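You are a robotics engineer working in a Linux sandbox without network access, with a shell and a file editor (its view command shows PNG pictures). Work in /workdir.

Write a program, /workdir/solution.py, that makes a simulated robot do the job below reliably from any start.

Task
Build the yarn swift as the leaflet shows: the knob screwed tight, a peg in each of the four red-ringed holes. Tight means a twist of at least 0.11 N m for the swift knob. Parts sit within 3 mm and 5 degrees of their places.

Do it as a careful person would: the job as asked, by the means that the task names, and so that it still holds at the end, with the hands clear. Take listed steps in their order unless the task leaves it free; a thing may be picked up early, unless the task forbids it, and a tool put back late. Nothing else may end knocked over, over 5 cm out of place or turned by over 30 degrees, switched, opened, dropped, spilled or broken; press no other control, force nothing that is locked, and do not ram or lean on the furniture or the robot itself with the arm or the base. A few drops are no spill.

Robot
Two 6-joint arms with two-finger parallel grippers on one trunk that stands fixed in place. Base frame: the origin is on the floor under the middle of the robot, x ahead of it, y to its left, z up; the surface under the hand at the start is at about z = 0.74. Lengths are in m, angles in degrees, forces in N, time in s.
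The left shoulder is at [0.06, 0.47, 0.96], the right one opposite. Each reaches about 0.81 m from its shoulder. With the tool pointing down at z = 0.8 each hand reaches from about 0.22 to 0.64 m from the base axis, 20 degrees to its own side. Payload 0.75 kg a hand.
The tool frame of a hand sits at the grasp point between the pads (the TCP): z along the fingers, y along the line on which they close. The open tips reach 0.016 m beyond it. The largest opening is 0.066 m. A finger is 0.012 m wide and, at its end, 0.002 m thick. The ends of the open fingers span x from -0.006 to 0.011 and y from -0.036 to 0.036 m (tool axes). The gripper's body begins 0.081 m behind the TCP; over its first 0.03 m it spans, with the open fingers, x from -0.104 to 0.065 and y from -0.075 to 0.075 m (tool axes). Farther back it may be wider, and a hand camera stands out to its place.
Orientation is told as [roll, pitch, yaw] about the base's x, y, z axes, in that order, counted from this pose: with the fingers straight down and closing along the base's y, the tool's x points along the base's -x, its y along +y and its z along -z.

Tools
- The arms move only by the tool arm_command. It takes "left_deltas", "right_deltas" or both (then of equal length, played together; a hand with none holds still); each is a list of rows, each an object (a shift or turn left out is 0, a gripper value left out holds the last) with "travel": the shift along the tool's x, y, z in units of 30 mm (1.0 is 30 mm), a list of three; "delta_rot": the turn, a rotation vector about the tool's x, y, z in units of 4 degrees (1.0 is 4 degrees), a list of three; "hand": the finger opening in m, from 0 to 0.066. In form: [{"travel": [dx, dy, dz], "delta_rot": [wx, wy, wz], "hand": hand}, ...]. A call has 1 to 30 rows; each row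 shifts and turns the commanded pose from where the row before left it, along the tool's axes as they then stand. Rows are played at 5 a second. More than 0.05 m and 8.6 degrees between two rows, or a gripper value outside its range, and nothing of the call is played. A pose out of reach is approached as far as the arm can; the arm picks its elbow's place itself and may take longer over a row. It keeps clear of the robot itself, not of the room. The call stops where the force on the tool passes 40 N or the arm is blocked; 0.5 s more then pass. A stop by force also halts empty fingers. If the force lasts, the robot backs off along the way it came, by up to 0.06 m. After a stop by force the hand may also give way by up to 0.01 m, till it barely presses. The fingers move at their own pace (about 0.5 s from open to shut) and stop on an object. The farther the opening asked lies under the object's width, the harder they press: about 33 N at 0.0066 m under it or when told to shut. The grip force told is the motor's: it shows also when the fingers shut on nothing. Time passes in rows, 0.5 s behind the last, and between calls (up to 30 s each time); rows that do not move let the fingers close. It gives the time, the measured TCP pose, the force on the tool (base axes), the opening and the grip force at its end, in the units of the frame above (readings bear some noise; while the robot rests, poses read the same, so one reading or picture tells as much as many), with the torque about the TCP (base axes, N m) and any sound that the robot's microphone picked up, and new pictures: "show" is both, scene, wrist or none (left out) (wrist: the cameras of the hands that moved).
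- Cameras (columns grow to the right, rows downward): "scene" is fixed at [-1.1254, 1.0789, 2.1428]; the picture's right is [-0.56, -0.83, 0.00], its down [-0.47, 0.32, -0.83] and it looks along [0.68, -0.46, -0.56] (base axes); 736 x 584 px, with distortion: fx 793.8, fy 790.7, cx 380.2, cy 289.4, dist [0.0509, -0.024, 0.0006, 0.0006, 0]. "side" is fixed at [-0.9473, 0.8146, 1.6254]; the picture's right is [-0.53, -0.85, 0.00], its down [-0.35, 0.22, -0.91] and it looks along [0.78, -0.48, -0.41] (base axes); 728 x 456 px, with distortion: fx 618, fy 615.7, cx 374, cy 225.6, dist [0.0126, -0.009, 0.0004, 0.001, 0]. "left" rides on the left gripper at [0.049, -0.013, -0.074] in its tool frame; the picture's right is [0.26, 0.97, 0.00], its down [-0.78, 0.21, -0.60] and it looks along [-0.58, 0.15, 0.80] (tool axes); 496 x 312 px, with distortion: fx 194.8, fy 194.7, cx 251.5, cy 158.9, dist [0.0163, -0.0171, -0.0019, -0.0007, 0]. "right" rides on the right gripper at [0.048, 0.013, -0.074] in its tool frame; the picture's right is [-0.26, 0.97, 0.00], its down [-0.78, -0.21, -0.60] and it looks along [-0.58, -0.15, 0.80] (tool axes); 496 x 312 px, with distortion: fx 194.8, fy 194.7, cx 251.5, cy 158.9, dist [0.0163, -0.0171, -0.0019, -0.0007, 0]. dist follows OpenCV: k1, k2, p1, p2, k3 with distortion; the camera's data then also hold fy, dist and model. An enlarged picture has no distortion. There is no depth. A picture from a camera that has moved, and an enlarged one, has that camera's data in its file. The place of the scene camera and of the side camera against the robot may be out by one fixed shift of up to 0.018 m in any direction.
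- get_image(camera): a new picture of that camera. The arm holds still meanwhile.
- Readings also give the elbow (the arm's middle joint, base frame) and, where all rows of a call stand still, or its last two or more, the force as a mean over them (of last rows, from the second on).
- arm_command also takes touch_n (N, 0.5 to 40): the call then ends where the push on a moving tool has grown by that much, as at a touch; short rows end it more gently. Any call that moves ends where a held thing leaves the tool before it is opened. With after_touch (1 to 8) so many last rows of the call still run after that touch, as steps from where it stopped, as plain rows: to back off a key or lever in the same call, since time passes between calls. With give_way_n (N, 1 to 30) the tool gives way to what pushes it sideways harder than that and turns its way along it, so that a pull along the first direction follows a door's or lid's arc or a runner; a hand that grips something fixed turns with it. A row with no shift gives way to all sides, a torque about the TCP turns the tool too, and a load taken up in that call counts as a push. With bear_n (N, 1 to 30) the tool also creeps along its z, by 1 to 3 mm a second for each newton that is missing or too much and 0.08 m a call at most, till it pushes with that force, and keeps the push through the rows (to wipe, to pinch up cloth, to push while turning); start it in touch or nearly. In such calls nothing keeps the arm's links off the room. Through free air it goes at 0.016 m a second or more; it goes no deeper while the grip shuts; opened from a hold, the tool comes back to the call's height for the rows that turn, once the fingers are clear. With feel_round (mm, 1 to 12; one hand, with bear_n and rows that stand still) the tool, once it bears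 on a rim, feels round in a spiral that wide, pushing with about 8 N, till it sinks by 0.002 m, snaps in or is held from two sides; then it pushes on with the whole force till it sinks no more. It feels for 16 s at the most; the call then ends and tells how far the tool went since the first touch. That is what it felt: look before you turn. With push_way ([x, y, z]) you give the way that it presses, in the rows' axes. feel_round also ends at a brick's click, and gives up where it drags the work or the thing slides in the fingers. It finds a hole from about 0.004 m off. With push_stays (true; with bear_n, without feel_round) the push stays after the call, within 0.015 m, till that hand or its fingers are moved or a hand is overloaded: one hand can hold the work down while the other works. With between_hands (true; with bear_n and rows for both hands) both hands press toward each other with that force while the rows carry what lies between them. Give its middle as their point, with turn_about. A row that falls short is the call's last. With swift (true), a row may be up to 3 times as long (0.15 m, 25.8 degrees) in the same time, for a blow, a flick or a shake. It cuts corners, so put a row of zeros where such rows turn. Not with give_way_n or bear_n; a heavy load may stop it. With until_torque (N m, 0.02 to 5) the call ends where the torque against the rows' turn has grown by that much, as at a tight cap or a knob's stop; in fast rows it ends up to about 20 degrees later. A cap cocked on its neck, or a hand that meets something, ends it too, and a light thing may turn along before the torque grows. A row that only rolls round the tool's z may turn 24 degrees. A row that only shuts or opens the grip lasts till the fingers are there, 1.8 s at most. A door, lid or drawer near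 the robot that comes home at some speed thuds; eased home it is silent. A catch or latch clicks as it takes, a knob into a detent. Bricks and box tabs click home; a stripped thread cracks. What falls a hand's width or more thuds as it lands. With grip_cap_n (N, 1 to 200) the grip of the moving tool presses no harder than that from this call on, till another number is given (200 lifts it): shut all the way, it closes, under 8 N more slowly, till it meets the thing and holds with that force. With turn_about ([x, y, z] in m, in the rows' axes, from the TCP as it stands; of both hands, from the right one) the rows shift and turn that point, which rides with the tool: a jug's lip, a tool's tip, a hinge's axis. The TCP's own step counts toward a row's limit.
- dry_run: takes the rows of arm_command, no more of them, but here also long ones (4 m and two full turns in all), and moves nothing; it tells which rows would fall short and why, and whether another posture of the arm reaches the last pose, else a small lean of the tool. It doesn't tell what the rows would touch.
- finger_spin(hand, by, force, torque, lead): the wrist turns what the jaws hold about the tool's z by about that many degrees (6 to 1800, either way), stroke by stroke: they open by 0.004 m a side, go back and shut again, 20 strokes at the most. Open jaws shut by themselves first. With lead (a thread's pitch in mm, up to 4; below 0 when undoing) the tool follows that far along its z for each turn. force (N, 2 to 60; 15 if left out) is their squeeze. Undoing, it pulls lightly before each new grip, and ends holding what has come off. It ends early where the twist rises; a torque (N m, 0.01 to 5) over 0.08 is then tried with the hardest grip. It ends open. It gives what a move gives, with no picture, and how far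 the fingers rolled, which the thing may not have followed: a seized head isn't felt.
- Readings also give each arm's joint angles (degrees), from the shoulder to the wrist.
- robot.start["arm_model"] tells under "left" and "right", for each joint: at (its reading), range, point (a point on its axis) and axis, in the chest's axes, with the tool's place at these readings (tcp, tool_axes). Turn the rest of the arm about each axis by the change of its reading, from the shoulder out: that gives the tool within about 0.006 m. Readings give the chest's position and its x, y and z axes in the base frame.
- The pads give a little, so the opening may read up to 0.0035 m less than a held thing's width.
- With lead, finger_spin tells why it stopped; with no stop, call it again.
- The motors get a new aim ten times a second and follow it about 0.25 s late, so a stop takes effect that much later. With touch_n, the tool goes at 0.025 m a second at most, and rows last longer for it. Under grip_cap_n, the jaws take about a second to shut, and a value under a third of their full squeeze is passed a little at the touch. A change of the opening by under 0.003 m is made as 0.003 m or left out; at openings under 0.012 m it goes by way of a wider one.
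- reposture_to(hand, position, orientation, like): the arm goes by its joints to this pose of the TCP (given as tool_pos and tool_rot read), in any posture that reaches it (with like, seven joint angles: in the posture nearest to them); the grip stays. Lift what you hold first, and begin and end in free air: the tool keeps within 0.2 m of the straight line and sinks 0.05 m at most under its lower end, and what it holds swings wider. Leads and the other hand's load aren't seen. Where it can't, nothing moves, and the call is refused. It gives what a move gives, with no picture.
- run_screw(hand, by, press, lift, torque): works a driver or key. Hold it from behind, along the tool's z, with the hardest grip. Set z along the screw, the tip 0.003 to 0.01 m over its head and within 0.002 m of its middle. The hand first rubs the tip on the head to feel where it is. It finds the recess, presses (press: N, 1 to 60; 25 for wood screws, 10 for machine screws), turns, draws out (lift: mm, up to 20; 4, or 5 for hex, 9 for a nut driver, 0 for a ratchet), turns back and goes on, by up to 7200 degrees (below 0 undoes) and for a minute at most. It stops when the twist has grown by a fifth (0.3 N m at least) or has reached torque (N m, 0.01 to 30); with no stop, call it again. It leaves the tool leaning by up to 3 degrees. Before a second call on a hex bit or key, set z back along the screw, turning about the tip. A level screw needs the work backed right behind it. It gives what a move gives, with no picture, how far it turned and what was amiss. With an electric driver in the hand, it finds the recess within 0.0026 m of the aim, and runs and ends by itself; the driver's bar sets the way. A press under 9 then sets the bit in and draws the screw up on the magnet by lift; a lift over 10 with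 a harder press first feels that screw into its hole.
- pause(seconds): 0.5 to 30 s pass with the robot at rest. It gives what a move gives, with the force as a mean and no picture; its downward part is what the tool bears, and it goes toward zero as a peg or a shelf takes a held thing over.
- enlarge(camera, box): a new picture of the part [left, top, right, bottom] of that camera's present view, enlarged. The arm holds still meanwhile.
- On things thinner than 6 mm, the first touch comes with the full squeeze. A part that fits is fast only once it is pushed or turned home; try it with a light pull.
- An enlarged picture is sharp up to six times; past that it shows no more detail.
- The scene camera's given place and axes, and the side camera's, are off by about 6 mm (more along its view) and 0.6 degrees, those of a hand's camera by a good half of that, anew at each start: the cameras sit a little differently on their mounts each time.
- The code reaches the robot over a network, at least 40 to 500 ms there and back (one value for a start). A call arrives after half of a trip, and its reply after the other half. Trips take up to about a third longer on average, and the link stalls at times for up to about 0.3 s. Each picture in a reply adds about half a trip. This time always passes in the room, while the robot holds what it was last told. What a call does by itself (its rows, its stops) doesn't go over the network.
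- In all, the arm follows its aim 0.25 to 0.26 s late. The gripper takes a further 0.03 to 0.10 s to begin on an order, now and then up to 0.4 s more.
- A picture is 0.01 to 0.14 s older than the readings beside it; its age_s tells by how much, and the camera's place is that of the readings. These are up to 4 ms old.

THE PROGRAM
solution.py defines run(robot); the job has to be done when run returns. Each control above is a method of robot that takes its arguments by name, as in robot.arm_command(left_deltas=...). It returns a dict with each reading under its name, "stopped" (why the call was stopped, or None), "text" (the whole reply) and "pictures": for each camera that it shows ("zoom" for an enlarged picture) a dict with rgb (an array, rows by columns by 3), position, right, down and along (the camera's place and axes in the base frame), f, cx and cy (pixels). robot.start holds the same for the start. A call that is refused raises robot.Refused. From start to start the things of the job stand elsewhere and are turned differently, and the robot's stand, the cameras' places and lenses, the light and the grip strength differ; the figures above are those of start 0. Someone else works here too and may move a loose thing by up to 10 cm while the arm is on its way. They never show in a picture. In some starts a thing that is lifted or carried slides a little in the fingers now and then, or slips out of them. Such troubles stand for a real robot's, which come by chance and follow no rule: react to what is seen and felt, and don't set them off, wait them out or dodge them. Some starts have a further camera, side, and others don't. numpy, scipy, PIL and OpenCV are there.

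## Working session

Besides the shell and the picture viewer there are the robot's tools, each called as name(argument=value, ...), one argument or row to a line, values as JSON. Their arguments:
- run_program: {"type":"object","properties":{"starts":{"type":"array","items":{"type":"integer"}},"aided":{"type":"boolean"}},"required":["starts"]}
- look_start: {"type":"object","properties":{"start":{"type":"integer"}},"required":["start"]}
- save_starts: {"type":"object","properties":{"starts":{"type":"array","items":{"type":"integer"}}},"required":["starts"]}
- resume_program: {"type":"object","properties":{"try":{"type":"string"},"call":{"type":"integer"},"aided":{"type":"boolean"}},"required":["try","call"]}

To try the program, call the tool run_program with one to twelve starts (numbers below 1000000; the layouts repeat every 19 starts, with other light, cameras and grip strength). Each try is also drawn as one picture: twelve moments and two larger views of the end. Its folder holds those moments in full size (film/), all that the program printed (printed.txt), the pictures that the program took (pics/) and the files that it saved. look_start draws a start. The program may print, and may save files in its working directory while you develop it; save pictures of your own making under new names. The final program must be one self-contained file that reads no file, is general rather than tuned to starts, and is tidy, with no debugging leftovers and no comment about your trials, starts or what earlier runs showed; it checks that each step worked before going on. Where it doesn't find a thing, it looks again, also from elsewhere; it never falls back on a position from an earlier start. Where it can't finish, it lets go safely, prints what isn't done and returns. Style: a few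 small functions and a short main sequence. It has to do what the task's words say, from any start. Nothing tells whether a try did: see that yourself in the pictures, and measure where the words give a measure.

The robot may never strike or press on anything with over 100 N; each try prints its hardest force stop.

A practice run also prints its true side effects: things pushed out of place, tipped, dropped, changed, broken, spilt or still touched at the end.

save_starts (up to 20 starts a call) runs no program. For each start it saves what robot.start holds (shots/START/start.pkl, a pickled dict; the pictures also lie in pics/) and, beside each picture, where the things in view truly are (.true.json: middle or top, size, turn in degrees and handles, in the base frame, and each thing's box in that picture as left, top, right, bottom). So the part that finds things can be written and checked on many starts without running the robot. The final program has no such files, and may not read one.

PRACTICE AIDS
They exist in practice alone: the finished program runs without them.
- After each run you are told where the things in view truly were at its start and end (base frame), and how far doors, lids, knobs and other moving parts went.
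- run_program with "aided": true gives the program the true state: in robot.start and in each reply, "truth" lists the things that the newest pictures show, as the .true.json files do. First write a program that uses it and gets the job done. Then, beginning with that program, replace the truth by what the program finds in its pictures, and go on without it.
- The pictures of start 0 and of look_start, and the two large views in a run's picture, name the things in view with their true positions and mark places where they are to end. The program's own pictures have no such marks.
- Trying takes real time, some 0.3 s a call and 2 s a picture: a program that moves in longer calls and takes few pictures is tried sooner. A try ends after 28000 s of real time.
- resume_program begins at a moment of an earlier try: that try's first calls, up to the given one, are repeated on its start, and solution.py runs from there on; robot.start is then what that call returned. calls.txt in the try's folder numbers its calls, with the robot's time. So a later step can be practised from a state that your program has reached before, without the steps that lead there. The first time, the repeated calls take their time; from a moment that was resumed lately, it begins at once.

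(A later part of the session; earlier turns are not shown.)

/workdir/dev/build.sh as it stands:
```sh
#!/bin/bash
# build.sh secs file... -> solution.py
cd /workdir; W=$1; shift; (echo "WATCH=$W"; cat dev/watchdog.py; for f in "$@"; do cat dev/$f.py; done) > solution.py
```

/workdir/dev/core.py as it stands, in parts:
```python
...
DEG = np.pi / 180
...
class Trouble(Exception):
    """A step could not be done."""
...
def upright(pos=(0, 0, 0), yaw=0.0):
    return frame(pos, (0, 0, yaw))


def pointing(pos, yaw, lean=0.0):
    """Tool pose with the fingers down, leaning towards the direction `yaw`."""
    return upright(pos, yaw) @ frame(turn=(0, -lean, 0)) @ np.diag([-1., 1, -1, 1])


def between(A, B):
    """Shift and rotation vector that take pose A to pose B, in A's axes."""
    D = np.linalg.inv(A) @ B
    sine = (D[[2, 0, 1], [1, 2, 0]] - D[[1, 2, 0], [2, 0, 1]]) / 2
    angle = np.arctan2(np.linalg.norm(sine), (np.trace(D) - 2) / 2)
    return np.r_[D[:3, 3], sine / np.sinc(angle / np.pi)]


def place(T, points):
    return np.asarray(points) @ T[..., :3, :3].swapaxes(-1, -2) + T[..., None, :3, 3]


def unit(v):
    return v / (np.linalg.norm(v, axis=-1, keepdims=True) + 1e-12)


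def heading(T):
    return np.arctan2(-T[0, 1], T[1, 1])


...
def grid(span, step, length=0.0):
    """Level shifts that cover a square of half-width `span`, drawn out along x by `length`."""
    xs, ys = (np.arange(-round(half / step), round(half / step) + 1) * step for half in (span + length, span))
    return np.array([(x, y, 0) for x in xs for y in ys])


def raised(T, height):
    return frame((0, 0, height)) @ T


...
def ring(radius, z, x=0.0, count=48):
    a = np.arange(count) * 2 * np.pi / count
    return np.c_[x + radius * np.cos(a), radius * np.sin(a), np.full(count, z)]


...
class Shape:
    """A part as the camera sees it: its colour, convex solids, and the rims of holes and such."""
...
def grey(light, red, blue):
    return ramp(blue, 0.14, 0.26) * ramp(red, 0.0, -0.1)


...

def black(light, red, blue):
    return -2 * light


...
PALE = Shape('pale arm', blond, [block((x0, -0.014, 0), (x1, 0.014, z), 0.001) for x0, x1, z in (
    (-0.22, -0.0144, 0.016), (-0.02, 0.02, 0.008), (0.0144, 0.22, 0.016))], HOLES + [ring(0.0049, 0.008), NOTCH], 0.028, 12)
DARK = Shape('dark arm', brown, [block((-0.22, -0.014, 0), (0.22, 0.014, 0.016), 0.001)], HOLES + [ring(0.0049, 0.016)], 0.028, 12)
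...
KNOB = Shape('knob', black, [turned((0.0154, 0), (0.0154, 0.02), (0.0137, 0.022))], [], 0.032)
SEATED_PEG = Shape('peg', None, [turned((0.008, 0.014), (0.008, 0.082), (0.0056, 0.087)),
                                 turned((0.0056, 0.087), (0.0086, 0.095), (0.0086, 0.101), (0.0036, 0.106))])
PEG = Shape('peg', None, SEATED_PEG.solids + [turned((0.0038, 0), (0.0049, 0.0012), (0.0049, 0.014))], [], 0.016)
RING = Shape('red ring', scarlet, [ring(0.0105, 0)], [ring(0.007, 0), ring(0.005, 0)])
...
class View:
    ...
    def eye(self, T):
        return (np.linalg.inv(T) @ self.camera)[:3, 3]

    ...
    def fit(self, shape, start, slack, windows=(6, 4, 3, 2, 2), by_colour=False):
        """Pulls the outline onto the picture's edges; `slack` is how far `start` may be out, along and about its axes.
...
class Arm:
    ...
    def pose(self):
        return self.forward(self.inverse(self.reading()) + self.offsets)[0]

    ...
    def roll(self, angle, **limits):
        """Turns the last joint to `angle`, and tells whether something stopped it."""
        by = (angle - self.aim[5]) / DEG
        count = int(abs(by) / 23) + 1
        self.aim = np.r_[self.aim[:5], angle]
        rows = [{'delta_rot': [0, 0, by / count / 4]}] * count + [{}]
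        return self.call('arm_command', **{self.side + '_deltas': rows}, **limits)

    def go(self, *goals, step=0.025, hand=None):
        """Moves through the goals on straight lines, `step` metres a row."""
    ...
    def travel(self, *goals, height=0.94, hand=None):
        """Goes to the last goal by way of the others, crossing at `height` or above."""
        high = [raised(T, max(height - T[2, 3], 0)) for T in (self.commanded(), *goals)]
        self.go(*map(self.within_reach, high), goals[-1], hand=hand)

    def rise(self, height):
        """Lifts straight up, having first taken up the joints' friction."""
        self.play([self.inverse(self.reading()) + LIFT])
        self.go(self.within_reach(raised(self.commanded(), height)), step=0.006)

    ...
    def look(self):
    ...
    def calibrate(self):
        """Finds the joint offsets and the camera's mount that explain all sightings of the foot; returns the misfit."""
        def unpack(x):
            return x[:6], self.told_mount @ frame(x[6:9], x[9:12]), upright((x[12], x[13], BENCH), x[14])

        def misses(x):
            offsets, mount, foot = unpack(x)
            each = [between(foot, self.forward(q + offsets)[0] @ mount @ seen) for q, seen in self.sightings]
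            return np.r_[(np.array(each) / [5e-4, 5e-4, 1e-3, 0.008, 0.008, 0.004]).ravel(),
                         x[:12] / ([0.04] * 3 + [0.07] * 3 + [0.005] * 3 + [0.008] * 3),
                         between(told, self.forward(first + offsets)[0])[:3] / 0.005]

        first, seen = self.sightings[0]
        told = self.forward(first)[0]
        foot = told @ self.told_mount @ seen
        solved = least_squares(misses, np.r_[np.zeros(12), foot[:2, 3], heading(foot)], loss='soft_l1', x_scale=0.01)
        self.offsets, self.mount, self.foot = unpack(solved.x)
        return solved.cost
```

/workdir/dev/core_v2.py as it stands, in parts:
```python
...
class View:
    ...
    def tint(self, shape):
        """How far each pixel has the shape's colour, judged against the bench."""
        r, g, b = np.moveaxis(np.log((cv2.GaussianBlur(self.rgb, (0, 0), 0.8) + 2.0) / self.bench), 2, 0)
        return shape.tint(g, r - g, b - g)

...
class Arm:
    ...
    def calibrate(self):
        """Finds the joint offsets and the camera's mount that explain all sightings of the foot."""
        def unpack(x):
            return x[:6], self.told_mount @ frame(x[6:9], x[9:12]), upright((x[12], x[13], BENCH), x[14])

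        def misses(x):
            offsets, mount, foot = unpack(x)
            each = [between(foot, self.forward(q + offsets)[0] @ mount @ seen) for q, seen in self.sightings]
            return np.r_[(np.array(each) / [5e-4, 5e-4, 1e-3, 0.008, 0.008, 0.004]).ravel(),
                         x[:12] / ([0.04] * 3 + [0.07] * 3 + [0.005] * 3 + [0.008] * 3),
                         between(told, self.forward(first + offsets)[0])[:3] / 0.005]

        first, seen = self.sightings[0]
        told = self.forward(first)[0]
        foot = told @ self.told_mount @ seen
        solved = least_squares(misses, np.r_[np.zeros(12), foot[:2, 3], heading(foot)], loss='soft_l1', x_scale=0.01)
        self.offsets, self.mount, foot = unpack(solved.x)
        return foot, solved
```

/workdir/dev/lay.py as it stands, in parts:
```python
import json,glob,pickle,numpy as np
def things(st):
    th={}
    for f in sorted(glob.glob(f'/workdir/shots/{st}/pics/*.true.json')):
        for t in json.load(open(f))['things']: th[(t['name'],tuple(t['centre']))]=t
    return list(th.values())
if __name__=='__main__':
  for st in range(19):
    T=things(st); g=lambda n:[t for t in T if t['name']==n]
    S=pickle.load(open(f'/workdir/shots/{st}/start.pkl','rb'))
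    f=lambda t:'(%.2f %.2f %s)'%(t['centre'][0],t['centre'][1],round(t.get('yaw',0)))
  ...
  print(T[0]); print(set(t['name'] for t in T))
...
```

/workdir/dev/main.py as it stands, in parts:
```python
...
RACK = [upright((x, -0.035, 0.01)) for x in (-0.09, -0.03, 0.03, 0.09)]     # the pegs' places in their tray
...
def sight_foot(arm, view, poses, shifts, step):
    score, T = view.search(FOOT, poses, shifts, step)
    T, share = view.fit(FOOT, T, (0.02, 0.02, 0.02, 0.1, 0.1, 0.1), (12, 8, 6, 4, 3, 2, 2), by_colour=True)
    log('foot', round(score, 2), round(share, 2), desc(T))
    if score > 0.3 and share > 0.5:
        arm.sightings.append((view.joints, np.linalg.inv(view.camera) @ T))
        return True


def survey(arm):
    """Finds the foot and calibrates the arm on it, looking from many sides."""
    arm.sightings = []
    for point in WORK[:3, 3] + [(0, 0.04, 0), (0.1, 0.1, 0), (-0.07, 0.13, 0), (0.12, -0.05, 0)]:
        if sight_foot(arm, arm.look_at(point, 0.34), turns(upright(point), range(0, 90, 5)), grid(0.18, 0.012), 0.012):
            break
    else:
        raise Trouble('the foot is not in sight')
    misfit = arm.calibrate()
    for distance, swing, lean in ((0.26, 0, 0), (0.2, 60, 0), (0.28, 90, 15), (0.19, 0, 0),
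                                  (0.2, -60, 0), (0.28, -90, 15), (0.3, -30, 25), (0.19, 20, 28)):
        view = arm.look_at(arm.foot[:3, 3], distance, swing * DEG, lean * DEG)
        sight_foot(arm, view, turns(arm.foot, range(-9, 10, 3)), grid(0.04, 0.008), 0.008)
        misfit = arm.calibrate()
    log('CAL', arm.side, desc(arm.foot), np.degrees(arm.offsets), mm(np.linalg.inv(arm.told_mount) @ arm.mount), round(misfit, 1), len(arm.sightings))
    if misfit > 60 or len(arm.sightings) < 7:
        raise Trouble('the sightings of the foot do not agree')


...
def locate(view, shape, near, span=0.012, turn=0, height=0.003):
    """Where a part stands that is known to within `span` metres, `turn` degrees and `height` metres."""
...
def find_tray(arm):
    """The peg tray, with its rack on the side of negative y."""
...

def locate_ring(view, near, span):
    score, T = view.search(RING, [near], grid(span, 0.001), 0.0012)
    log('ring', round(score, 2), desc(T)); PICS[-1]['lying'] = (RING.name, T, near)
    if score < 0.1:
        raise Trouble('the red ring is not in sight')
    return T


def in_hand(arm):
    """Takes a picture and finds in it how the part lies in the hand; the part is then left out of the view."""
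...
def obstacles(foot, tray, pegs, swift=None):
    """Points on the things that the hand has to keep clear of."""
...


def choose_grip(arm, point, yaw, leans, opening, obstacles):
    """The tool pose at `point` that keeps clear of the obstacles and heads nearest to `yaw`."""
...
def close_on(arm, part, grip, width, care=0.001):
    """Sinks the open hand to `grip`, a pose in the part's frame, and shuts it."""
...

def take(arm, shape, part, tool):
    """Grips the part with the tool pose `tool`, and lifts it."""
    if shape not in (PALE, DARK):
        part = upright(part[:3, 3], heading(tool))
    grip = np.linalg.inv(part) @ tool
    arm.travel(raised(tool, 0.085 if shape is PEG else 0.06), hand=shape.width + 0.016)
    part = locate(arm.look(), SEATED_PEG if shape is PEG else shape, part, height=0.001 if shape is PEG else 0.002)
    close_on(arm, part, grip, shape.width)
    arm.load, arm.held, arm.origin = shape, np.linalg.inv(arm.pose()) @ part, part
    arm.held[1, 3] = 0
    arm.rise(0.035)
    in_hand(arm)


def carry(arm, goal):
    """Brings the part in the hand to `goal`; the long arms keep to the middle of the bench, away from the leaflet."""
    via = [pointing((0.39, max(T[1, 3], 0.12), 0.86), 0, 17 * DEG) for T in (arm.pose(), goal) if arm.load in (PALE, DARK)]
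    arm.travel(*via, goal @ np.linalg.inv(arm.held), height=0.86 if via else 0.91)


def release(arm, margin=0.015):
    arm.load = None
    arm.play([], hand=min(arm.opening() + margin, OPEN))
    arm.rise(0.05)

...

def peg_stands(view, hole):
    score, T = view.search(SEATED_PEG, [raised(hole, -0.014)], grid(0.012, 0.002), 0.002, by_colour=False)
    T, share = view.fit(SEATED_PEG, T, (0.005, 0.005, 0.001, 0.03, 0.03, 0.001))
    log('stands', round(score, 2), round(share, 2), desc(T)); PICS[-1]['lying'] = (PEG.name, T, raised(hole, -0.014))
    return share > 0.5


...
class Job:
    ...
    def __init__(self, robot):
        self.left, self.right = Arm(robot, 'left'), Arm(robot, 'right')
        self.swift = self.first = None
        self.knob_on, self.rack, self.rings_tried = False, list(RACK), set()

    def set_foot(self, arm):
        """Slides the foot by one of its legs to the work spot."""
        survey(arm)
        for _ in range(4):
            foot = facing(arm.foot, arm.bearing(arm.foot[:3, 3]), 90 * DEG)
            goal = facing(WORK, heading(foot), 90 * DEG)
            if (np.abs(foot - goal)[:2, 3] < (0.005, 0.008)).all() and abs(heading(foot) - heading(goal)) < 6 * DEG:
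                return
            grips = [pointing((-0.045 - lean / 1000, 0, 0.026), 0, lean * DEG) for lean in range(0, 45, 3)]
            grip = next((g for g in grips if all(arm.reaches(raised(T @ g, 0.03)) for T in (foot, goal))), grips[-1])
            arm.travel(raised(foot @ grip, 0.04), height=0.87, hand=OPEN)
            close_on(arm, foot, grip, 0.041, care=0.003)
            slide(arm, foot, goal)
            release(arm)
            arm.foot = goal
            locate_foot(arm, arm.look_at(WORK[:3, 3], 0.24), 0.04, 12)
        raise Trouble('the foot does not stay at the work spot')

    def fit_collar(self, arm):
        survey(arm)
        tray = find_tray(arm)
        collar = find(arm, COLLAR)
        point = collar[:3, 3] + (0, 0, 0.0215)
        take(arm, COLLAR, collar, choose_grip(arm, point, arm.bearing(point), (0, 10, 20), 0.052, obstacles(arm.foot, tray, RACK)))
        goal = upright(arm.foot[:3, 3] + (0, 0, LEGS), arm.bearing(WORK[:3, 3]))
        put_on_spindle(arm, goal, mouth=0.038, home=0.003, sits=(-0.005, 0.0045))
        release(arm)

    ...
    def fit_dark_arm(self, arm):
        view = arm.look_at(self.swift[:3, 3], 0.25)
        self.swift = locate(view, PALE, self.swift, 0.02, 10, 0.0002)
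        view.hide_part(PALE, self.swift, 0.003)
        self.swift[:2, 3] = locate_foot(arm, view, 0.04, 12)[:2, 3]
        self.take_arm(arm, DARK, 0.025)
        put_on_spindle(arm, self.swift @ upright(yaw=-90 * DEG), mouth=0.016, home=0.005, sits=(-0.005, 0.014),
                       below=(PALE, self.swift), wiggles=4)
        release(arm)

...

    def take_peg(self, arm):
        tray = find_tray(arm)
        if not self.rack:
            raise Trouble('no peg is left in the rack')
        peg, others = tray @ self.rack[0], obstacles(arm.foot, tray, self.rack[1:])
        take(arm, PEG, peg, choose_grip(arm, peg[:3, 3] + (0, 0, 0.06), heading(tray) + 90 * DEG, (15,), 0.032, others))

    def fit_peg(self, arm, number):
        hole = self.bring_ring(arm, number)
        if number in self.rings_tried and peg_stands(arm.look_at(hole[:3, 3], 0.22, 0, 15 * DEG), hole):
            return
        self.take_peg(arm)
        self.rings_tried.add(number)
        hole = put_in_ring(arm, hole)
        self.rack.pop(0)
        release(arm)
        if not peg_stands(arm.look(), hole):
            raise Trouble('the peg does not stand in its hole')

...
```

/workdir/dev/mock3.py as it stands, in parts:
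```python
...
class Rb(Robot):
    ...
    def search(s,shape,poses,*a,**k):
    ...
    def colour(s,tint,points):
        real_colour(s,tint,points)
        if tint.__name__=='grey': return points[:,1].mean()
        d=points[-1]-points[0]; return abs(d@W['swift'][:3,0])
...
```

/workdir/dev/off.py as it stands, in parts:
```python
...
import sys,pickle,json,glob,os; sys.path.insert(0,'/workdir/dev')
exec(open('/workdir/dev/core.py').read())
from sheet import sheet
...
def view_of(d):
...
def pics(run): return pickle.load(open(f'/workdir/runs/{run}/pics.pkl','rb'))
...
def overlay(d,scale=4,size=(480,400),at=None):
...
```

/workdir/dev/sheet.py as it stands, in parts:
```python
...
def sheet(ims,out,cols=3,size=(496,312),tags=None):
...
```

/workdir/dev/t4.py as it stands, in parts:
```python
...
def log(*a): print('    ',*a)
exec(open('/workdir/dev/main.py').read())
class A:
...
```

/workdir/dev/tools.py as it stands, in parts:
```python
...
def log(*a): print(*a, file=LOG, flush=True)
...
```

```bash
cd /workdir && cat dev/ov.py | head -20; for s in 32 35; do echo "## $s"; grep -B22 -E "TROUBLE the (fingers|peg is not)" runs/021_start$s/log.txt | cut -c1-170 | grep -vE "^   r 1 " ; done; python3 dev/ov.py 021_start32 | tail -14
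```

```text
exec(open('/workdir/dev/off.py').read())
if len(sys.argv)<3:
    P=pics(sys.argv[1]); print(' '.join(f"{i}:{p['tag']}{'H' if 'held' in p else ''}{'L' if 'lying' in p else ''}{'G' if 'goal' in p else ''}" for i,p in enumerate(P) if p['tag']!='foot'))
else:
    ims=[];tags=[]; sc=float(os.environ.get('S',4))
    for run,idx in zip(sys.argv[1::2],sys.argv[2::2]):
        P=pics(run)
        for i in eval(idx): ims.append(overlay(P[i],sc,(440,360))); tags.append(f"{run[4:]} {i} {P[i]['tag']}")
    sheet(ims,'/workdir/pics/sheet.png',size=(440,360),tags=tags)
## 32
   r 0 1476.9 at [ 474.9 -409.5  809.4] yaw 97.1 tilt [  1.9 -14.7] lag [-2.3  1.   0.2] [-0.2 -0.   0.1  0.4 -0.8 -0.6] F [-2.5, 0.5, 3.6] open 0.0097  
TROUBLE the fingers have missed 1476.9
## 35
   r 0 1385.7 at [ 484.9 -114.1  802.2] yaw 122.9 tilt [-5.5 -4.9] lag [-2.9 -2.4 -7.3] [-0.  -0.4 -0.6  0.1  0.3  0.1] F [1.1, 1.1, 2.8] open 0.0335  
   r 68 1402.1 at [321.6 -81.3 795.7] yaw 27.5 tilt [-3.2 -4.8] lag [-3.8 -6.9 -7.2] [ 0.1 -0.2 -1.2  0.   0.2 -0.2] F [-2.1, -4.7, 1.4] open 0.0335  
   r 0 1403.8 at [321.8 -80.2 796.5] yaw 27.8 tilt [-3.2 -4.8] lag [-3.6 -5.9 -6.4] [ 0.  -0.3 -0.9 -0.  -0.   0.1] F [-3.2, -5.4, 1.7] open 0.0488  
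   r 9 1408.1 at [321.3 -79.1 846.5] yaw 27.8 tilt [-3.1 -4.8] lag [ -6.   -7.  -19.5] [-0.1 -1.6 -1.2 -0.1  0.3 -0.1] F [0.2, -0.2, -4.0] open 0.0488  
   r 14 1412.1 at [ 363.8  -64.5 1015. ] yaw 50.9 tilt [-1.1 -1.4] lag [-3.2 -3.4 -7.9] [-0.   0.3 -2.1 -0.1  0.5  0. ] F [-5.9, -8.4, -2.8] open 0.0655  
lying swift 0.58 0.7 [423.3 -23.5 781.9] yaw 121.5 tilt [-0. -0.]
foot at 0.81 0.81 [424.3 -23.1 740. ] yaw 31.7 tilt [0. 0.] [1.  0.4 0. ]
by 0.2
   r 21 1418.8 at [ 429.5 -357.7 1011.3] yaw 99.6 tilt [1.4 0.3] lag [  1.6  -0.8 -10.8] [ 0.2 -1.4 -0.2 -0.1  0.2 -0.2] F [7.0, 2.9, -0.1] open 0.0655  
tray 0.59 0.95 [ 494.4 -378.2  740.1] yaw -2.4 tilt [-0. -0.]
grip [ 582.9 -416.9  810.1] yaw 85.8 tilt [ -1.1 -14.8] 6.9
   r 11 1423.5 at [ 580.7 -420.1  891.8] yaw 85.8 tilt [ -0.5 -14.6] lag [-2.2 -3.2 -3.4] [ 0.3 -0.2 -0.3  0.2 -0.2  0.2] F [1.7, 0.3, 1.9] open 0.0316  
lying peg 0.86 0.4 [ 583.7 -418.1  750.4] yaw 85.8 tilt [-0.  0.]
TROUBLE the peg is not where it was 1423.5
19:collar 20:collar 21:collar 22:collar 23:collar 24:collar 25:collar 26:collar 27:collar 28:collarL 29:collarL 30:collarL 31:collarL 32:collarL 33:collarL 34:collarL 35:collarH 36:collarHLG 37:collarH 38:pale armL 39:pale armL 40:pale armL 41:pale armL 42:pale armH 43:pale armHLG 44:pale armH 45:dark armL 46:dark armL 47:dark armL 48:dark armL 49:dark armH 50:dark armHLG 51:dark armH 52:dark armHLG 53:dark armH 54:jointL 55:knobL 56:knobL 57:knobL 58:knobL 59:knobL 60:knobL 61:knobL 62:knobL 63:knobL 64:knobL 65:knobL 66:knobL 67:knobL 68:knobL 69:knobH 70:knobHLG 71:knobH 72:peg 1L 73:peg 1L 74:peg 1L 75:peg 1L 76:peg 1L 77:peg 1L 78:peg 1H 79:peg 1HLG 80:peg 1HL 81:peg 1L 82:peg 2L 83:peg 2L 84:peg 2L 85:peg 2L 86:peg 2L 87:peg 2L 88:peg 2H 89:peg 2HLG 90:peg 2HL 91:peg 2L 92:peg 3L 93:peg 3L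 94:peg 3L 95:peg 3L 96:peg 3L 97:peg 3L 98:peg 3H 99:peg 3HLG 100:peg 3HL 101:peg 3L 102:peg 4L 103:peg 4L 104:peg 4L 105:peg 4L 106:peg 4L 107:peg 4L 108:peg 4L 109:peg 4L 110:peg 4L 111:peg 4L 112:peg 4L 113:peg 4H 114:peg 4HLG 115:peg 4HL 116:peg 4L
```

```bash
cd /workdir && grep -B30 -E "TROUBLE the (fingers)" runs/021_start32/log.txt | cut -c1-170 | awk 'NR%3==0 || !/^   /'; python3 - <<'EOF'
exec(open('/workdir/dev/off.py').read())
ims=[]
P=pics('021_start32'); Q=pics('021_start35')
print([(i,p['tag'],p['lying'][0]) for i,p in enumerate(Q) if 'lying' in p and p['lying'][0]=='peg'])
for p in (P[91],P[116],P[107]): ims.append(overlay(p,2.2,(440,420),at=(260,90)))
idx=[i for i,p in enumerate(Q) if 'lying' in p and p['lying'][0]=='peg']
for i in (idx[3],idx[4],idx[7]): ims.append(overlay(Q[i],2.2,(440,420),at=(260,90)))
sheet(ims,'/workdir/pics/sheet.png',size=(440,420))
EOF
```

```text
tray 0.22 0.86 [ 377.3 -392.4  740. ] yaw 5.6 tilt [-0.  0.]
tray 0.8 0.94 [ 378.8 -391.6  740.2] yaw 5.6 tilt [0. 0.]
grip [ 471.7 -417.7  810.2] yaw 97.2 tilt [  1.9 -14.7] 6.9
lying peg 0.88 0.55 [ 472.7 -409.2  750.6] yaw 97.2 tilt [ 0. -0.]
   r 1 1450.3 at [ 471.6 -408.3  857.7] yaw 97.6 tilt [  2.1 -14.9] lag [-1.6  0.3 -1.5] [-0.1 -0.1 -0.2  0.2 -0.1 -0.2] F [-2.3, 0.9, 1.6] open 0.0315  
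   r 1 1454.1 at [ 473.2 -409.3  839. ] yaw 97.2 tilt [  1.9 -14.6] lag [0.1 0.6 0.9] [-0.2 -0.   0.3  0.4 -0.3 -0.9] F [2.1, 1.1, 1.8] open 0.0315  
   r 1 1457.9 at [ 471.7 -409.   828. ] yaw 97.4 tilt [  2.3 -14.8] lag [-1.9  0.5 -1.2] [-0.2 -0.2  0.2  0.4 -0.6 -0.3] F [-0.6, 0.0, 2.0] open 0.0315  
   r 1 1461.7 at [ 471.8 -409.   826.3] yaw 97.1 tilt [  1.9 -14.8] lag [-1.8  0.9 -0.9] [-0.2 -0.1 -0.1  0.3 -0.3 -0.6] F [-2.0, 0.6, 1.4] open 0.0315  
   r 1 1465.5 at [ 471.2 -409.   822.2] yaw 97.4 tilt [  2.4 -14.8] lag [-6.   1.4 -3. ] [-0.2 -0.1 -0.6  0.2 -0.5 -0.2] F [-5.6, 0.3, 1.7] open 0.0315  
   r 1 1469.3 at [ 473.1 -409.2  816.7] yaw 97.2 tilt [  2.1 -14.8] lag [-4.1  1.3 -2.6] [-0.2 -0.2 -0.2  0.2 -0.5 -0.3] F [-3.6, -0.8, 1.9] open 0.0315  
   r 1 1473.1 at [ 474.2 -409.4  812.3] yaw 97.1 tilt [  1.9 -14.8] lag [-3.  1. -1.] [-0.2 -0.1 -0.1  0.2 -0.6 -0.4] F [-1.7, 0.1, 1.8] open 0.0315  
   r 0 1476.9 at [ 474.9 -409.5  809.4] yaw 97.1 tilt [  1.9 -14.7] lag [-2.3  1.   0.2] [-0.2 -0.   0.1  0.4 -0.8 -0.6] F [-2.5, 0.5, 3.6] open 0.0097  
TROUBLE the fingers have missed 1476.9
[(60, 'peg 1', 'peg'), (64, 'peg 1', 'peg'), (68, 'peg 2', 'peg'), (72, 'peg 2', 'peg'), (74, 'peg 2', 'peg'), (78, 'peg 3', 'peg'), (82, 'peg 3', 'peg'), (86, 'peg 4', 'peg'), (89, 'peg 4', 'peg'), (93, 'peg 4', 'peg')]
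```

View /workdir/pics/sheet.png

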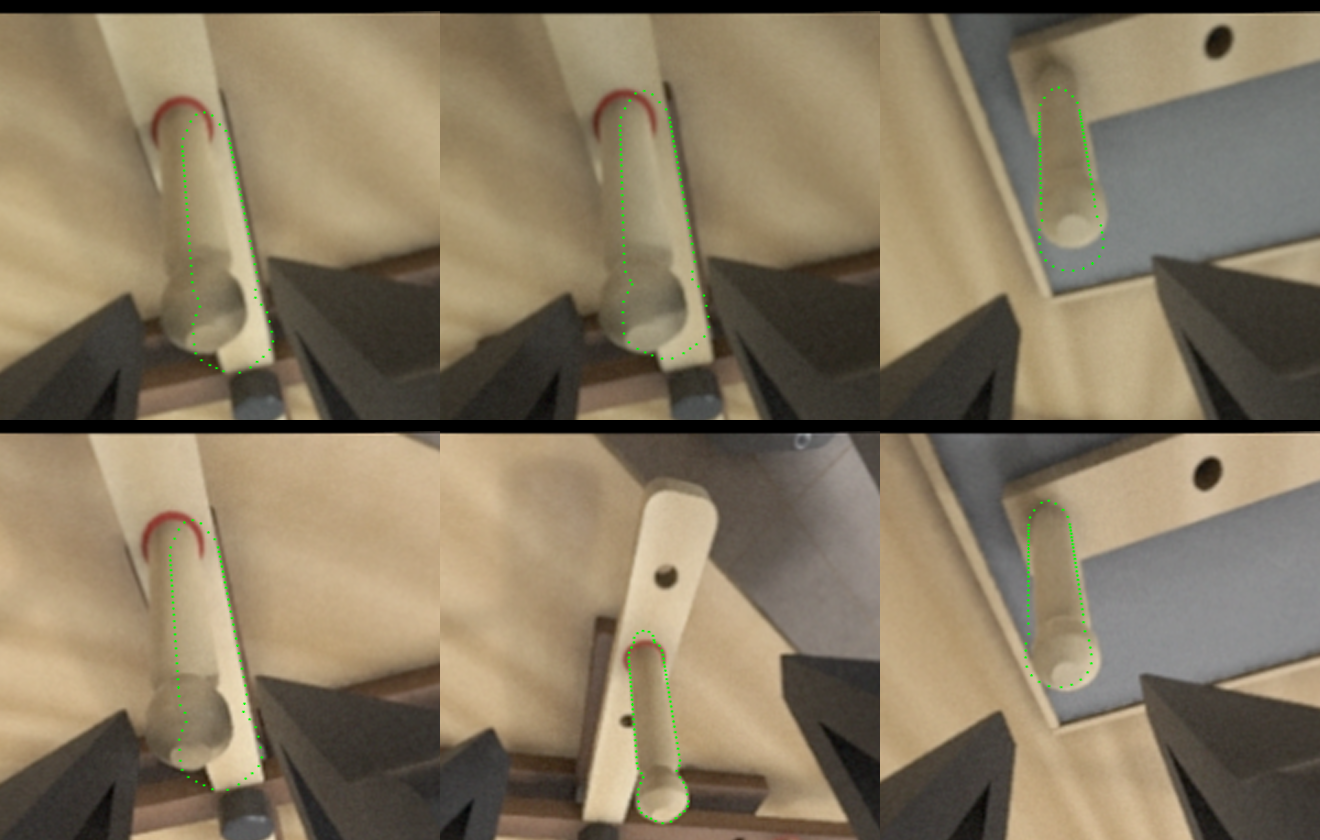

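```bash
cd /workdir && cat > dev/t11.py <<'EOF'
exec(open('/workdir/dev/off.py').read())
def wood(light,red,blue): return 1-grey(light,red,blue)
RP=Shape('peg',wood,SEATED_PEG.solids)
def hidden(v,hole):
    s,T=v.search(RING,[hole],grid(0.014,0.001),0.0012)
    pts=ring(0.0088,0); beh=pts[pts@unit(v.eye(T)*(1,1,0))<-0.006]
    return f'{s:.2f}/{v.colour(scarlet,place(T,beh)):.2f}'
for r in [f'021_start{k}' for k in (25,28,29,32,35)]+['017_start1','017_start14','016_start0']:
    P=pics(r); pos=[];neg=[]
    for i,p in enumerate(P):
        if not p['tag'].startswith('peg'): continue
        if 'goal' in p: neg.append(hidden(view_of(p),p['goal'])); goal=p['goal']
        if 'lying' in p and p['lying'][0]=='peg':
            T,near=p['lying'][1:]; v=view_of(p)
            if near[2,3]>0.77: pos.append(hidden(v,goal)); continue
            s,S=v.search(RP,[near],grid(0.016,0.002),0.002)
            F,sh=v.fit(RP,S,(0.005,0.005,1e-4,1e-3,1e-3,1e-3),by_colour=True)
            h=''
            if i+1<len(P) and 'held' in P[i+1]: h=(between(P[i+1]['held'][2],P[i+1]['held'][1])[:3]*1000).round(1)
            print(r[9:],p['tag'],'old',(between(near,T)[:3]*1000).round(1),'search',round(s,2),(between(near,S)[:2]*1000).round(1),'fit',round(sh,2),(between(near,F)[:2]*1000).round(1),'held',h)
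    print('   seated',pos,'empty',neg)
EOF
python3 dev/t11.py
```

```text
25 peg 1 old [-1.3  0.7  0.6] search 0.44 [1.6 1.2] fit 0.34 [-0.7  0.8] held [-0.7  0.2  0. ]
25 peg 2 old [-0.4  1.   0.6] search 0.47 [1.8 1. ] fit 0.35 [0.1 1.1] held [-0.8  0.   0.6]
25 peg 3 old [0.1 1.2 0.9] search 0.47 [1.7 1. ] fit 0.34 [0.8 1.1] held [-0.9  0.3  0.3]
25 peg 4 old [1.1 0.6 1.5] search 0.54 [ 3.9 -0.7] fit 0.49 [2.5 0.4] held [-1.1  0.3 -0. ]
   seated ['0.60/0.00', '0.59/0.00', '0.60/0.00', '0.60/0.00'] empty ['0.94/1.00', '0.96/1.00', '0.93/1.00', '0.96/1.00']
28 peg 1 old [-1.7  1.8  0.8] search 0.46 [0.5 2.8] fit 0.36 [-1.1  1.8] held [-2.1  1.8  0.2]
28 peg 2 old [-0.9  1.9  0.5] search 0.48 [1.6 1.2] fit 0.34 [-0.4  1.9] held [-1.2  1.2 -0.5]
28 peg 3 old [-0.4  2.4  0.9] search 0.46 [0.5 2.8] fit 0.33 [0.2 2.4] held [-0.5  1.  -1.1]
28 peg 4 old [0.5 2.2 0.8] search 0.58 [2.1 1.9] fit 0.45 [1.2 2.1] held [-0.9  1.5 -0.9]
   seated ['0.60/0.00', '0.59/0.00', '0.59/0.00', '0.58/0.00'] empty ['0.95/1.00', '0.96/1.00', '0.94/1.00', '0.96/1.00']
29 peg 1 old [-3.2 -1.2  0.4] search 0.45 [-1.5 -1.4] fit 0.37 [-2.9 -1.2] held [-1.5  0.1  0.4]
29 peg 2 old [-2.3 -1.5  0.6] search 0.42 [-0. -0.] fit 0.34 [-1.8 -1.3] held [-1.1  0.6  0.8]
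29 peg 3 old [-1.5 -0.5  1. ] search 0.46 [ 1.4 -1.4] fit 0.35 [-0.7 -0.4] held [-1.4 -0.1  1. ]
29 peg 4 old [0.6 0.6 0.5] search 0.59 [2.  0.2] fit 0.45 [0.9 0.8] held [-1.7  0.4  0.4]
   seated ['0.60/0.00', '0.61/0.00', '0.61/0.00', '0.58/0.00'] empty ['0.96/1.00', '0.95/1.00', '0.96/1.00', '0.94/1.00']
32 peg 1 old [-1.9 -0.7  1.6] search 0.45 [ 1.  -1.7] fit 0.34 [-0.5 -0.9] held [ 0.8  0.6 -0.7]
32 peg 2 old [-0.8 -0.1  1.2] search 0.45 [ 2.8 -0.6] fit 0.34 [ 0.3 -0.2] held [-0.6  0.2 -0. ]
32 peg 3 old [-0.4  0.4  1.5] search 0.46 [ 2.8 -0.6] fit 0.34 [0.9 0.3] held [ 0.   0.6 -0.3]
32 peg 4 old [ 8.3 -2.   0.4] search 0.57 [ 2.  -0.3] fit 0.34 [1.1 0.5] held 
32 peg 4 old [-0.5  0.4  1.8] search 0.58 [ 2.  -0.2] fit 0.3 [0.8 0.8] held [ 0.1  0.6 -0.2]
   seated ['0.59/0.00', '0.55/0.00', '0.55/0.00', '0.55/0.00'] empty ['0.92/1.00', '0.96/1.00', '0.90/1.00', '0.96/0.99']
35 peg 1 old [-0.1 -0.4  0.8] search 0.47 [ 2.8 -0.3] fit 0.33 [ 0.6 -0.4] held [ 0.   0.9 -0.7]
35 peg 2 old [ 0.  -0.   0.7] search 0.47 [ 2.8 -0.2] fit 0.35 [ 0.7 -0. ] held [-0.2  0.5 -0.3]
35 peg 3 old [-0.5 -0.1  1.3] search 0.47 [ 2.8 -0.1] fit 0.33 [ 0.6 -0.2] held [-0.2  0.1 -0.5]
35 peg 4 old [-1.1 -0.9  0.3] search 0.52 [2.  0.1] fit 0.48 [1.1 0.8] held 
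35 peg 4 old [-0.1  1.1  1.7] search 0.53 [2.  0.1] fit 0.44 [1.3 1. ] held [-0.6 -0.2 -0.2]
   seated ['0.61/0.00', '0.58/0.00', '0.46/0.00', '0.58/0.00', '0.56/0.00'] empty ['0.95/1.00', '0.96/1.00', '0.93/1.00', '0.95/0.95']
1 peg 1 old [-1.4  1.3 -0.3] search 0.47 [0.6 2.8] fit 0.42 [-1.7  1.4] held [ 0.4 -0.1 -0.8]
1 peg 2 old [-1.4  0.9 -0.4] search 0.46 [-1.1  1.6] fit 0.4 [-1.8  1. ] held [-0.2 -1.8 -1.2]
1 peg 3 old [-1.8  0.7 -0.4] search 0.44 [-1.2  1.6] fit 0.37 [-2.2  0.8] held [-0.1  0.1 -1.4]
1 peg 4 old [-1.5  0.4 -0.6] search 0.59 [0. 0.] fit 0.48 [-1.9  0.7] held [ 0.5  0.5 -1. ]
   seated ['0.59/0.00', '0.62/0.00', '0.59/0.00', '0.60/0.00'] empty ['0.96/1.00', '0.95/1.00', '0.96/1.00', '0.94/1.00']
14 peg 1 old [-1.1  1.8  0.4] search 0.48 [0.3 2.8] fit 0.42 [-0.7  1.9] held [-0.8  0.8 -0.9]
14 peg 2 old [-1.1  1.7  0.4] search 0.47 [0.3 2.8] fit 0.36 [-0.8  1.7] held [-0.3  0.5 -0.3]
14 peg 3 old [-0.6  1.7  0.6] search 0.52 [1.7 1. ] fit 0.49 [0.  1.9] held [-0.3  0.2 -1. ]
14 peg 4 old [-0.1  1.2  0.8] search 0.38 [7.2 0.9] fit 0.31 [-1.4  1.3] held [-0.5 -0.5 -0.8]
14 peg 4 old [-14.1  -1.7  -0.1] search 0.3 [-18.8  -0.9] fit 0.26 [-19.3   0.4] held 
14 peg 4 old [-9.8 -3.4  0. ] search 0.31 [-18.8  -0.9] fit 0.3 [-18.3  -0.1] held 
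14 peg 4 old [-15.7  -0.9   0.3] search 0.27 [-18.8  -0.9] fit 0.33 [-21.    1.2] held 
   seated ['0.60/0.00', '0.56/0.00', '0.58/0.00', '0.57/0.00'] empty ['0.94/1.00', '0.96/1.00', '0.93/1.00', '0.96/1.00']
0 peg 1 old [ 0.2  0.3 -0.2] search 0.48 [1.7 1. ] fit 0.37 [0.1 0.4] held [ 0.2 -0.  -1.4]
0 peg 2 old [-0.3 -0.7 -0.6] search 0.46 [-0.  0.] fit 0.39 [-0.9 -0.6] held [ 0.2 -1.  -1.8]
0 peg 3 old [-1.8 -1.5 -0.3] search 0.43 [-1.6 -1.1] fit 0.37 [-2.2 -1.5] held [-0.8 -0.8 -0.8]
0 peg 4 old [-3.6  0.1 -0.1] search 0.5 [-2.   0.2] fit 0.47 [-3.7  0.2] held [ 0.8  0.5 -2.1]
   seated ['0.56/0.00', '0.62/0.00', '0.58/0.00', '0.61/0.00'] empty ['0.96/0.96', '0.93/1.00', '0.96/0.99', '0.58/0.16', '0.92/1.00', '0.79/0.45']
```

```bash
cd /workdir && for s in 25 32; do grep -E "^(foot [0-9]|CAL|TROUBLE the s)" runs/021_start$s/log.txt | cut -c1-100; done; grep -h "^CAL" runs/021_start*/log.txt | awk '{printf "%s:%s ", $2, $(NF-1)}'; grep -h "^SEAT dark" runs/021_start27/log.txt
```

```text
foot 0.74 0.93 [511.3  37.3 726.5] yaw 33.8 tilt [2.3 0.2]
foot 0.72 0.87 [524.   41.3 740.7] yaw 33.5 tilt [-0.7 -0.4]
foot 0.55 0.77 [518.1  44.7 739.6] yaw 36.3 tilt [-1. -0.]
foot 0.76 0.89 [516.2  51.4 739.5] yaw 35.9 tilt [-0.1 -0.4]
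foot 0.63 0.73 [517.4  49.5 739.7] yaw 36.1 tilt [-0.1 -0. ]
foot 0.58 0.81 [516.7  49.8 739.9] yaw 36.1 tilt [-0.1  0.1]
foot 0.71 0.9 [517.   49.7 740.4] yaw 36.1 tilt [ 0.3 -0. ]
foot 0.8 0.91 [517.5  49.7 739.3] yaw 35.9 tilt [-0.1  0.2]
foot 0.66 0.72 [516.9  50.1 740. ] yaw 36.1 tilt [-0. -0.]
CAL left [517.1  49.8 740. ] yaw 36.0 tilt [0. 0.] [ 0.6  -0.2   0.34 -1.68 -0.55  2.62] [  2.9  -1.
foot 0.66 0.88 [426.4 -28.4 736. ] yaw 58.4 tilt [-1.8  0.9]
foot 0.65 0.9 [417.  -27.6 739.1] yaw 57.7 tilt [-0.1 -0. ]
foot 0.6 0.8 [415.8 -27.8 739.2] yaw 54.9 tilt [-0.6 -1.1]
foot 0.7 0.89 [416.6 -29.3 739.9] yaw 55.4 tilt [ 0.  -0.4]
foot 0.53 0.77 [415.  -30.4 739.5] yaw 55.4 tilt [-0.1  0. ]
foot 0.34 0.62 [415.  -29.  737.3] yaw 54.1 tilt [-5.6 -0.9]
foot 0.56 0.7 [413.4 -33.1 740. ] yaw 56.1 tilt [0.4 0.1]
foot 0.65 0.73 [414.2 -31.3 739.3] yaw 56.1 tilt [-0.2  0.3]
foot 0.53 0.81 [414.  -31.4 740. ] yaw 55.8 tilt [-0.1  0.2]
CAL right [414.1 -31.4 740. ] yaw 55.8 tilt [0. 0.] [-0.88 -0.32  0.21  2.45  1.17  1.8 ] [ 0.3  2.5
foot 0.59 0.74 [397.1  82.7 737.8] yaw 13.3 tilt [-1.8 -1. ]
foot 0.64 0.86 [389.4  76.7 738.9] yaw 14.4 tilt [-0.2 -1.5]
foot 0.35 0.43 [337.2  16.2 735.5] yaw 15.3 tilt [4.3 1.6]
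foot 0.39 0.56 [335.7  18.1 735.3] yaw 16.7 tilt [-0.3  3.7]
foot 0.41 0.39 [314.9  33.4 743.6] yaw 17.1 tilt [ 2.1 -5.8]
foot 0.15 0.14 [313.   92.3 734. ] yaw 17.3 tilt [9.3 1.4]
foot 0.15 0.21 [296.6  89.6 746.6] yaw 17.3 tilt [10.   6.7]
foot 0.12 0.09 [369.9 122.3 728. ] yaw 8.0 tilt [5.1 1.3]
foot 0.35 0.36 [293.2  52.  731.8] yaw 14.3 tilt [  4.2 -10.3]
CAL left [340.1  76.8 740. ] yaw 14.0 tilt [0. 0.] [ 0.    0.29  0.33 -0.01 -1.18  2.15] [-20.  -29.
TROUBLE the sightings of the foot do not agree 44.6
foot 0.46 0.6 [286.1  22.7 743.7] yaw 15.5 tilt [ 6.4 -8.9]
foot 0.6 0.67 [367.5 -48.  728.9] yaw 18.6 tilt [-5.1  9.2]
foot 0.45 0.82 [341.6  21.4 738.4] yaw 21.4 tilt [-3.  -1.6]
foot 0.74 0.88 [340.1  16.4 739.7] yaw 20.2 tilt [0.3 0.2]
foot 0.61 0.81 [336.8  19.4 739.2] yaw 20.4 tilt [-0.6  0.6]
foot 0.59 0.91 [335.4  16.8 740.1] yaw 20.0 tilt [-0.3  0.6]
foot 0.7 0.8 [334.9  18.3 739.2] yaw 19.9 tilt [0.1 0.8]
foot 0.79 0.9 [337.   15.8 738.9] yaw 19.5 tilt [0.4 0.7]
foot 0.63 0.73 [336.4  14.3 738.3] yaw 18.7 tilt [0.5 0.9]
CAL left [335.6  15.9 740. ] yaw 18.3 tilt [0. 0.] [-1.09 -0.36  0.69  3.1  -0.95 -0.33] [ 1.2 -0.1 
foot 0.68 0.72 [417.3 -30.1 746.2] yaw 54.5 tilt [-2.5  1.6]
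foot 0.64 0.67 [407.5 -25.7 741. ] yaw 53.5 tilt [ 0.9 -0.2]
foot 0.55 0.86 [411.6 -23.8 740.6] yaw 52.0 tilt [ 0.2 -0.4]
foot 0.72 0.91 [412.6 -26.3 740.6] yaw 52.0 tilt [0.7 0.1]
foot 0.57 0.79 [413.  -27.1 740.1] yaw 52.6 tilt [0.4 0.1]
foot 0.31 0.61 [414.1 -26.5 740.2] yaw 52.1 tilt [-0.4  0.1]
foot 0.6 0.52 [414.9 -26.7 741.3] yaw 53.1 tilt [ 2.4 -0.6]
foot 0.7 0.66 [413.4 -25.5 738.5] yaw 53.1 tilt [-0.8  0.6]
foot 0.56 0.68 [412.2 -27.7 740.4] yaw 52.5 tilt [ 0.5 -0.2]
CAL right [413.4 -26.6 740. ] yaw 52.9 tilt [0. 0.] [-0.69 -0.14  0.02  1.94  0.17  1.26] [-0.9 -1.8
left:4.9 right:32.7 left:5.4 right:31.5 left:10.1 right:8.8 left:11.1 right:7.6 left:330.4 left:5.6 right:24.1 left:11.7 right:7.4 left:7.6 right:5.5 left:5.4 right:6.3 left:47.8 left:56.2 right:18.9 left:6.8 right:5.3 left:4.3 right:26.3 left:4.1 right:15.6 SEAT dark arm nudge 0 left 2.2 12.5 off [-1.4   3.24] F 6.8
```

```bash
cd /workdir && cat > dev/ed.py <<'EOF'
import re
c=open('/workdir/dev/core.py').read(); m=open('/workdir/dev/main.py').read()
def sub(s,a,b):
    assert s.count(a)==1,(s.count(a),a); return s.replace(a,b)
def func(s,name,new):
    assert s.count(name)==1,name
    i=s.index(name); ind=len(s[:i])-len(s[:i].rstrip(' '))
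    j=re.compile(r'\n\n+ {0,%d}\S'%ind).search(s+'\n\nX',i)
    return s[:i]+new.strip()+s[j.start():]
def save(): open('/workdir/dev/core.py','w').write(c); open('/workdir/dev/main.py','w').write(m)
EOF
python3 - <<'EOF'
exec(open('/workdir/dev/ed.py').read())
c=sub(c,'''explain all sightings of the foot; returns the misfit."""''','''explain all sightings of the foot."""''')
c=sub(c,"""        self.offsets, self.mount, self.foot = unpack(solved.x)
        return solved.cost""","""        if solved.cost > 50:
            raise Trouble('the sightings of the foot do not agree')
        self.offsets, self.mount, self.foot = unpack(solved.x); self.cost = solved.cost""")
c=sub(c,"def black(","""def wood(light, red, blue):
    return 1 - grey(light, red, blue)


def black(""")
c=sub(c,"SEATED_PEG = Shape('peg', None,","SEATED_PEG = Shape('peg', wood,")
m=sub(m,"""    if score > 0.3 and share > 0.5:
        arm.sightings.append((view.joints, np.linalg.inv(view.camera) @ T))
""","""    if score > 0.42 and share > 0.5:
        arm.sightings.append((view.joints, np.linalg.inv(view.camera) @ T))
        arm.calibrate()
""")
m=sub(m,"    arm.sightings = []\n","    arm.sightings, arm.offsets, arm.mount = [], np.zeros(6), arm.told_mount\n")
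m=sub(m,"""sight')
    misfit = arm.calibrate()
""","""sight')
""")
m=sub(m,"        misfit = arm.calibrate()\n","")
m=sub(m,"round(misfit, 1)","round(arm.cost, 1)")
m=sub(m,"""    if misfit > 60 or len(arm.sightings) < 7:
        raise Trouble('the sightings of the foot do not agree')""","""    if len(arm.sightings) < 7:
        raise Trouble('the foot has gone out of sight')""")
m=func(m,"def carry(",'''
def carry(arm, goal):
    """Brings the part in the hand to `goal`. The long arms stay low over their tray and keep away from the leaflet."""
    height = 0.91
    if arm.load in (PALE, DARK):
        for y in arm.pose()[1, 3], goal[1, 3]:
            height = 0.83 if y > 0.2 else 0.9
            arm.go(pointing((0.39, max(y, 0.12), height), 0, 17 * DEG))
    arm.travel(goal @ np.linalg.inv(arm.held), height=height)
''')
m=sub(m,"def locate_ring(",'''def locate_peg(view, near):
    """A peg in the rack, by its head against the grey tray."""
    score, T = view.search(SEATED_PEG, [near], grid(0.008, 0.002), 0.002)
    T, share = view.fit(SEATED_PEG, T, (0.005, 0.005, 1e-4, 1e-3, 1e-3, 1e-3), by_colour=True)
    log('racked', round(score, 2), round(share, 2), between(near, T)[:2] * 1000); PICS[-1]['lying'] = (PEG.name, T, near)
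    if score < 0.33 or np.linalg.norm(between(near, T)[:2]) > 0.007:
        raise Trouble('the peg is not in its place in the rack')
    return upright(T[:3, 3], heading(near))


def locate_ring(''')
m=sub(m,"locate(arm.look(), SEATED_PEG if shape is PEG else shape, part, height=0.001 if shape is PEG else 0.002)",
 "locate_peg(arm.look(), part) if shape is PEG else locate(arm.look(), shape, part, height=0.002)")
m=func(m,"def peg_stands(",'''
def peg_stands(view, hole):
    """A peg in the hole hides the side of the ring that faces away from the camera."""
    T, points = locate_ring(view, hole, 0.016), ring(0.0088, 0)
    return view.colour(scarlet, place(T, points[points @ unit(view.eye(T) * (1, 1, 0)) < -0.006])) < 0.2
''')
m=sub(m,"sits=(-0.005, 0.014)","sits=(-0.005, 0.012)")
m=sub(m,'''    def set_foot(self, arm):
        """Slides the foot by one of its legs to the work spot."""''','''    def set_foot(self, arm, leeway=(0.005, 0.008)):
        """Slides the foot by one of its legs to the work spot."""''')
m=sub(m,"< (0.005, 0.008)).all() and abs(heading(foot) - heading(goal)) < 6 * DEG:","< leeway).all() and abs(heading(foot) - heading(goal)) < 20 * leeway[0]:")
m=sub(m,"""    def fit_collar(self, arm):
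        survey(arm)
""","""    def fit_collar(self, arm):
        self.set_foot(arm, (0.025, 0.025))
""")
m=sub(m,"self.knob_on, self.rack, self.rings_tried = False, list(RACK), set()","self.knob_on, self.rings_tried = False, set()")
m=func(m,"def take_peg(",'''
    def take_peg(self, arm, number):
        """Takes a peg from the first place in the rack that has one."""
        tray = find_tray(arm)
        for k in np.roll(range(4), -number):
            peg, others = tray @ RACK[k], obstacles(arm.foot, tray, RACK[k + 1:])
            tool = choose_grip(arm, peg[:3, 3] + (0, 0, 0.06), heading(tray) + 90 * DEG, (15,), 0.032, others)
            arm.travel(raised(tool, 0.085), hand=0.032)
            with suppress(Trouble):
                peg = locate_peg(arm.look(), upright(peg[:3, 3], heading(tool)))
                break
        else:
            raise Trouble('no peg is left in the rack')
        lift(arm, PEG, peg, pointing((0, 0, 0.06), 0, 15 * DEG))
''')
m=func(m,"def take(",'''
def lift(arm, shape, part, grip):
    close_on(arm, part, grip, shape.width)
    arm.load, arm.held, arm.origin = shape, np.linalg.inv(arm.pose()) @ part, part
    arm.held[1, 3] = 0
    arm.rise(0.035)
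    in_hand(arm)


def take(arm, shape, part, tool):
    """Looks at the part once more from just above, grips it with the tool pose `tool`, and lifts it."""
    if shape not in (PALE, DARK):
        part = upright(part[:3, 3], heading(tool))
    arm.travel(raised(tool, 0.06), hand=shape.width + 0.016)
    lift(arm, shape, locate(arm.look(), shape, part, height=0.002), np.linalg.inv(part) @ tool)
''')
m=sub(m,"self.take_peg(arm)","self.take_peg(arm, number)")
m=sub(m,"        self.rack.pop(0)\n","")
save()
s=open('dev/mock3.py').read()
s=s.replace("        if tint.__name__=='grey'","        if tint.__name__=='scarlet': return 0\n        if tint.__name__=='grey'")
open('dev/mock3.py','w').write(s)
EOF
dev/build.sh 14000 core tools main tail && timeout 500 python3 dev/mock3.py 0 13 16 | grep -v slow; grep -h "^foot [0-9]" runs/021_start*/log.txt runs/017_start*/log.txt | awk '{printf "%.1f\n", $2}' | sort | uniq -c; for f in runs/021_start*/log.txt runs/017_start*/log.txt; do awk '/^foot [0-9]/{if($2>0.42&&$3>0.5)n++; if(!f){f=$2}} /^CAL/{printf "%d(%s) ", n, f; n=0; f=0}' $f; done
```

```text
0 ok 705 calls 17.4 s
13 ok 705 calls 16.4 s
16 ok 704 calls 16.4 s
      4 0.1
      3 0.2
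     12 0.3
     21 0.4
     43 0.5
    163 0.6
    113 0.7
     38 0.8
      1 0.9
9(0.55) 8(0.67) 9(0.74) 8(0.66) 9(0.24) 9(0.6) 8(0.39) 9(0.64) 6(0.78) 9(0.43) 8(0.67) 9(0.44) 8(0.72) 9(0.56) 8(0.59) 9(0.65) 8(0.64) 2(0.59) 9(0.46) 8(0.68) 9(0.66) 8(0.58) 9(0.76) 8(0.72) 9(0.79) 8(0.69) 9(0.73) 8(0.57) 9(0.56) 8(0.64) 9(0.74) 8(0.72) 9(0.65) 9(0.78) 8(0.76) 9(0.69) 8(0.45) 9(0.64) 8(0.6) 9(0.7) 8(0.69) 9(0.78) 9(0.7) 8(0.7) 
```

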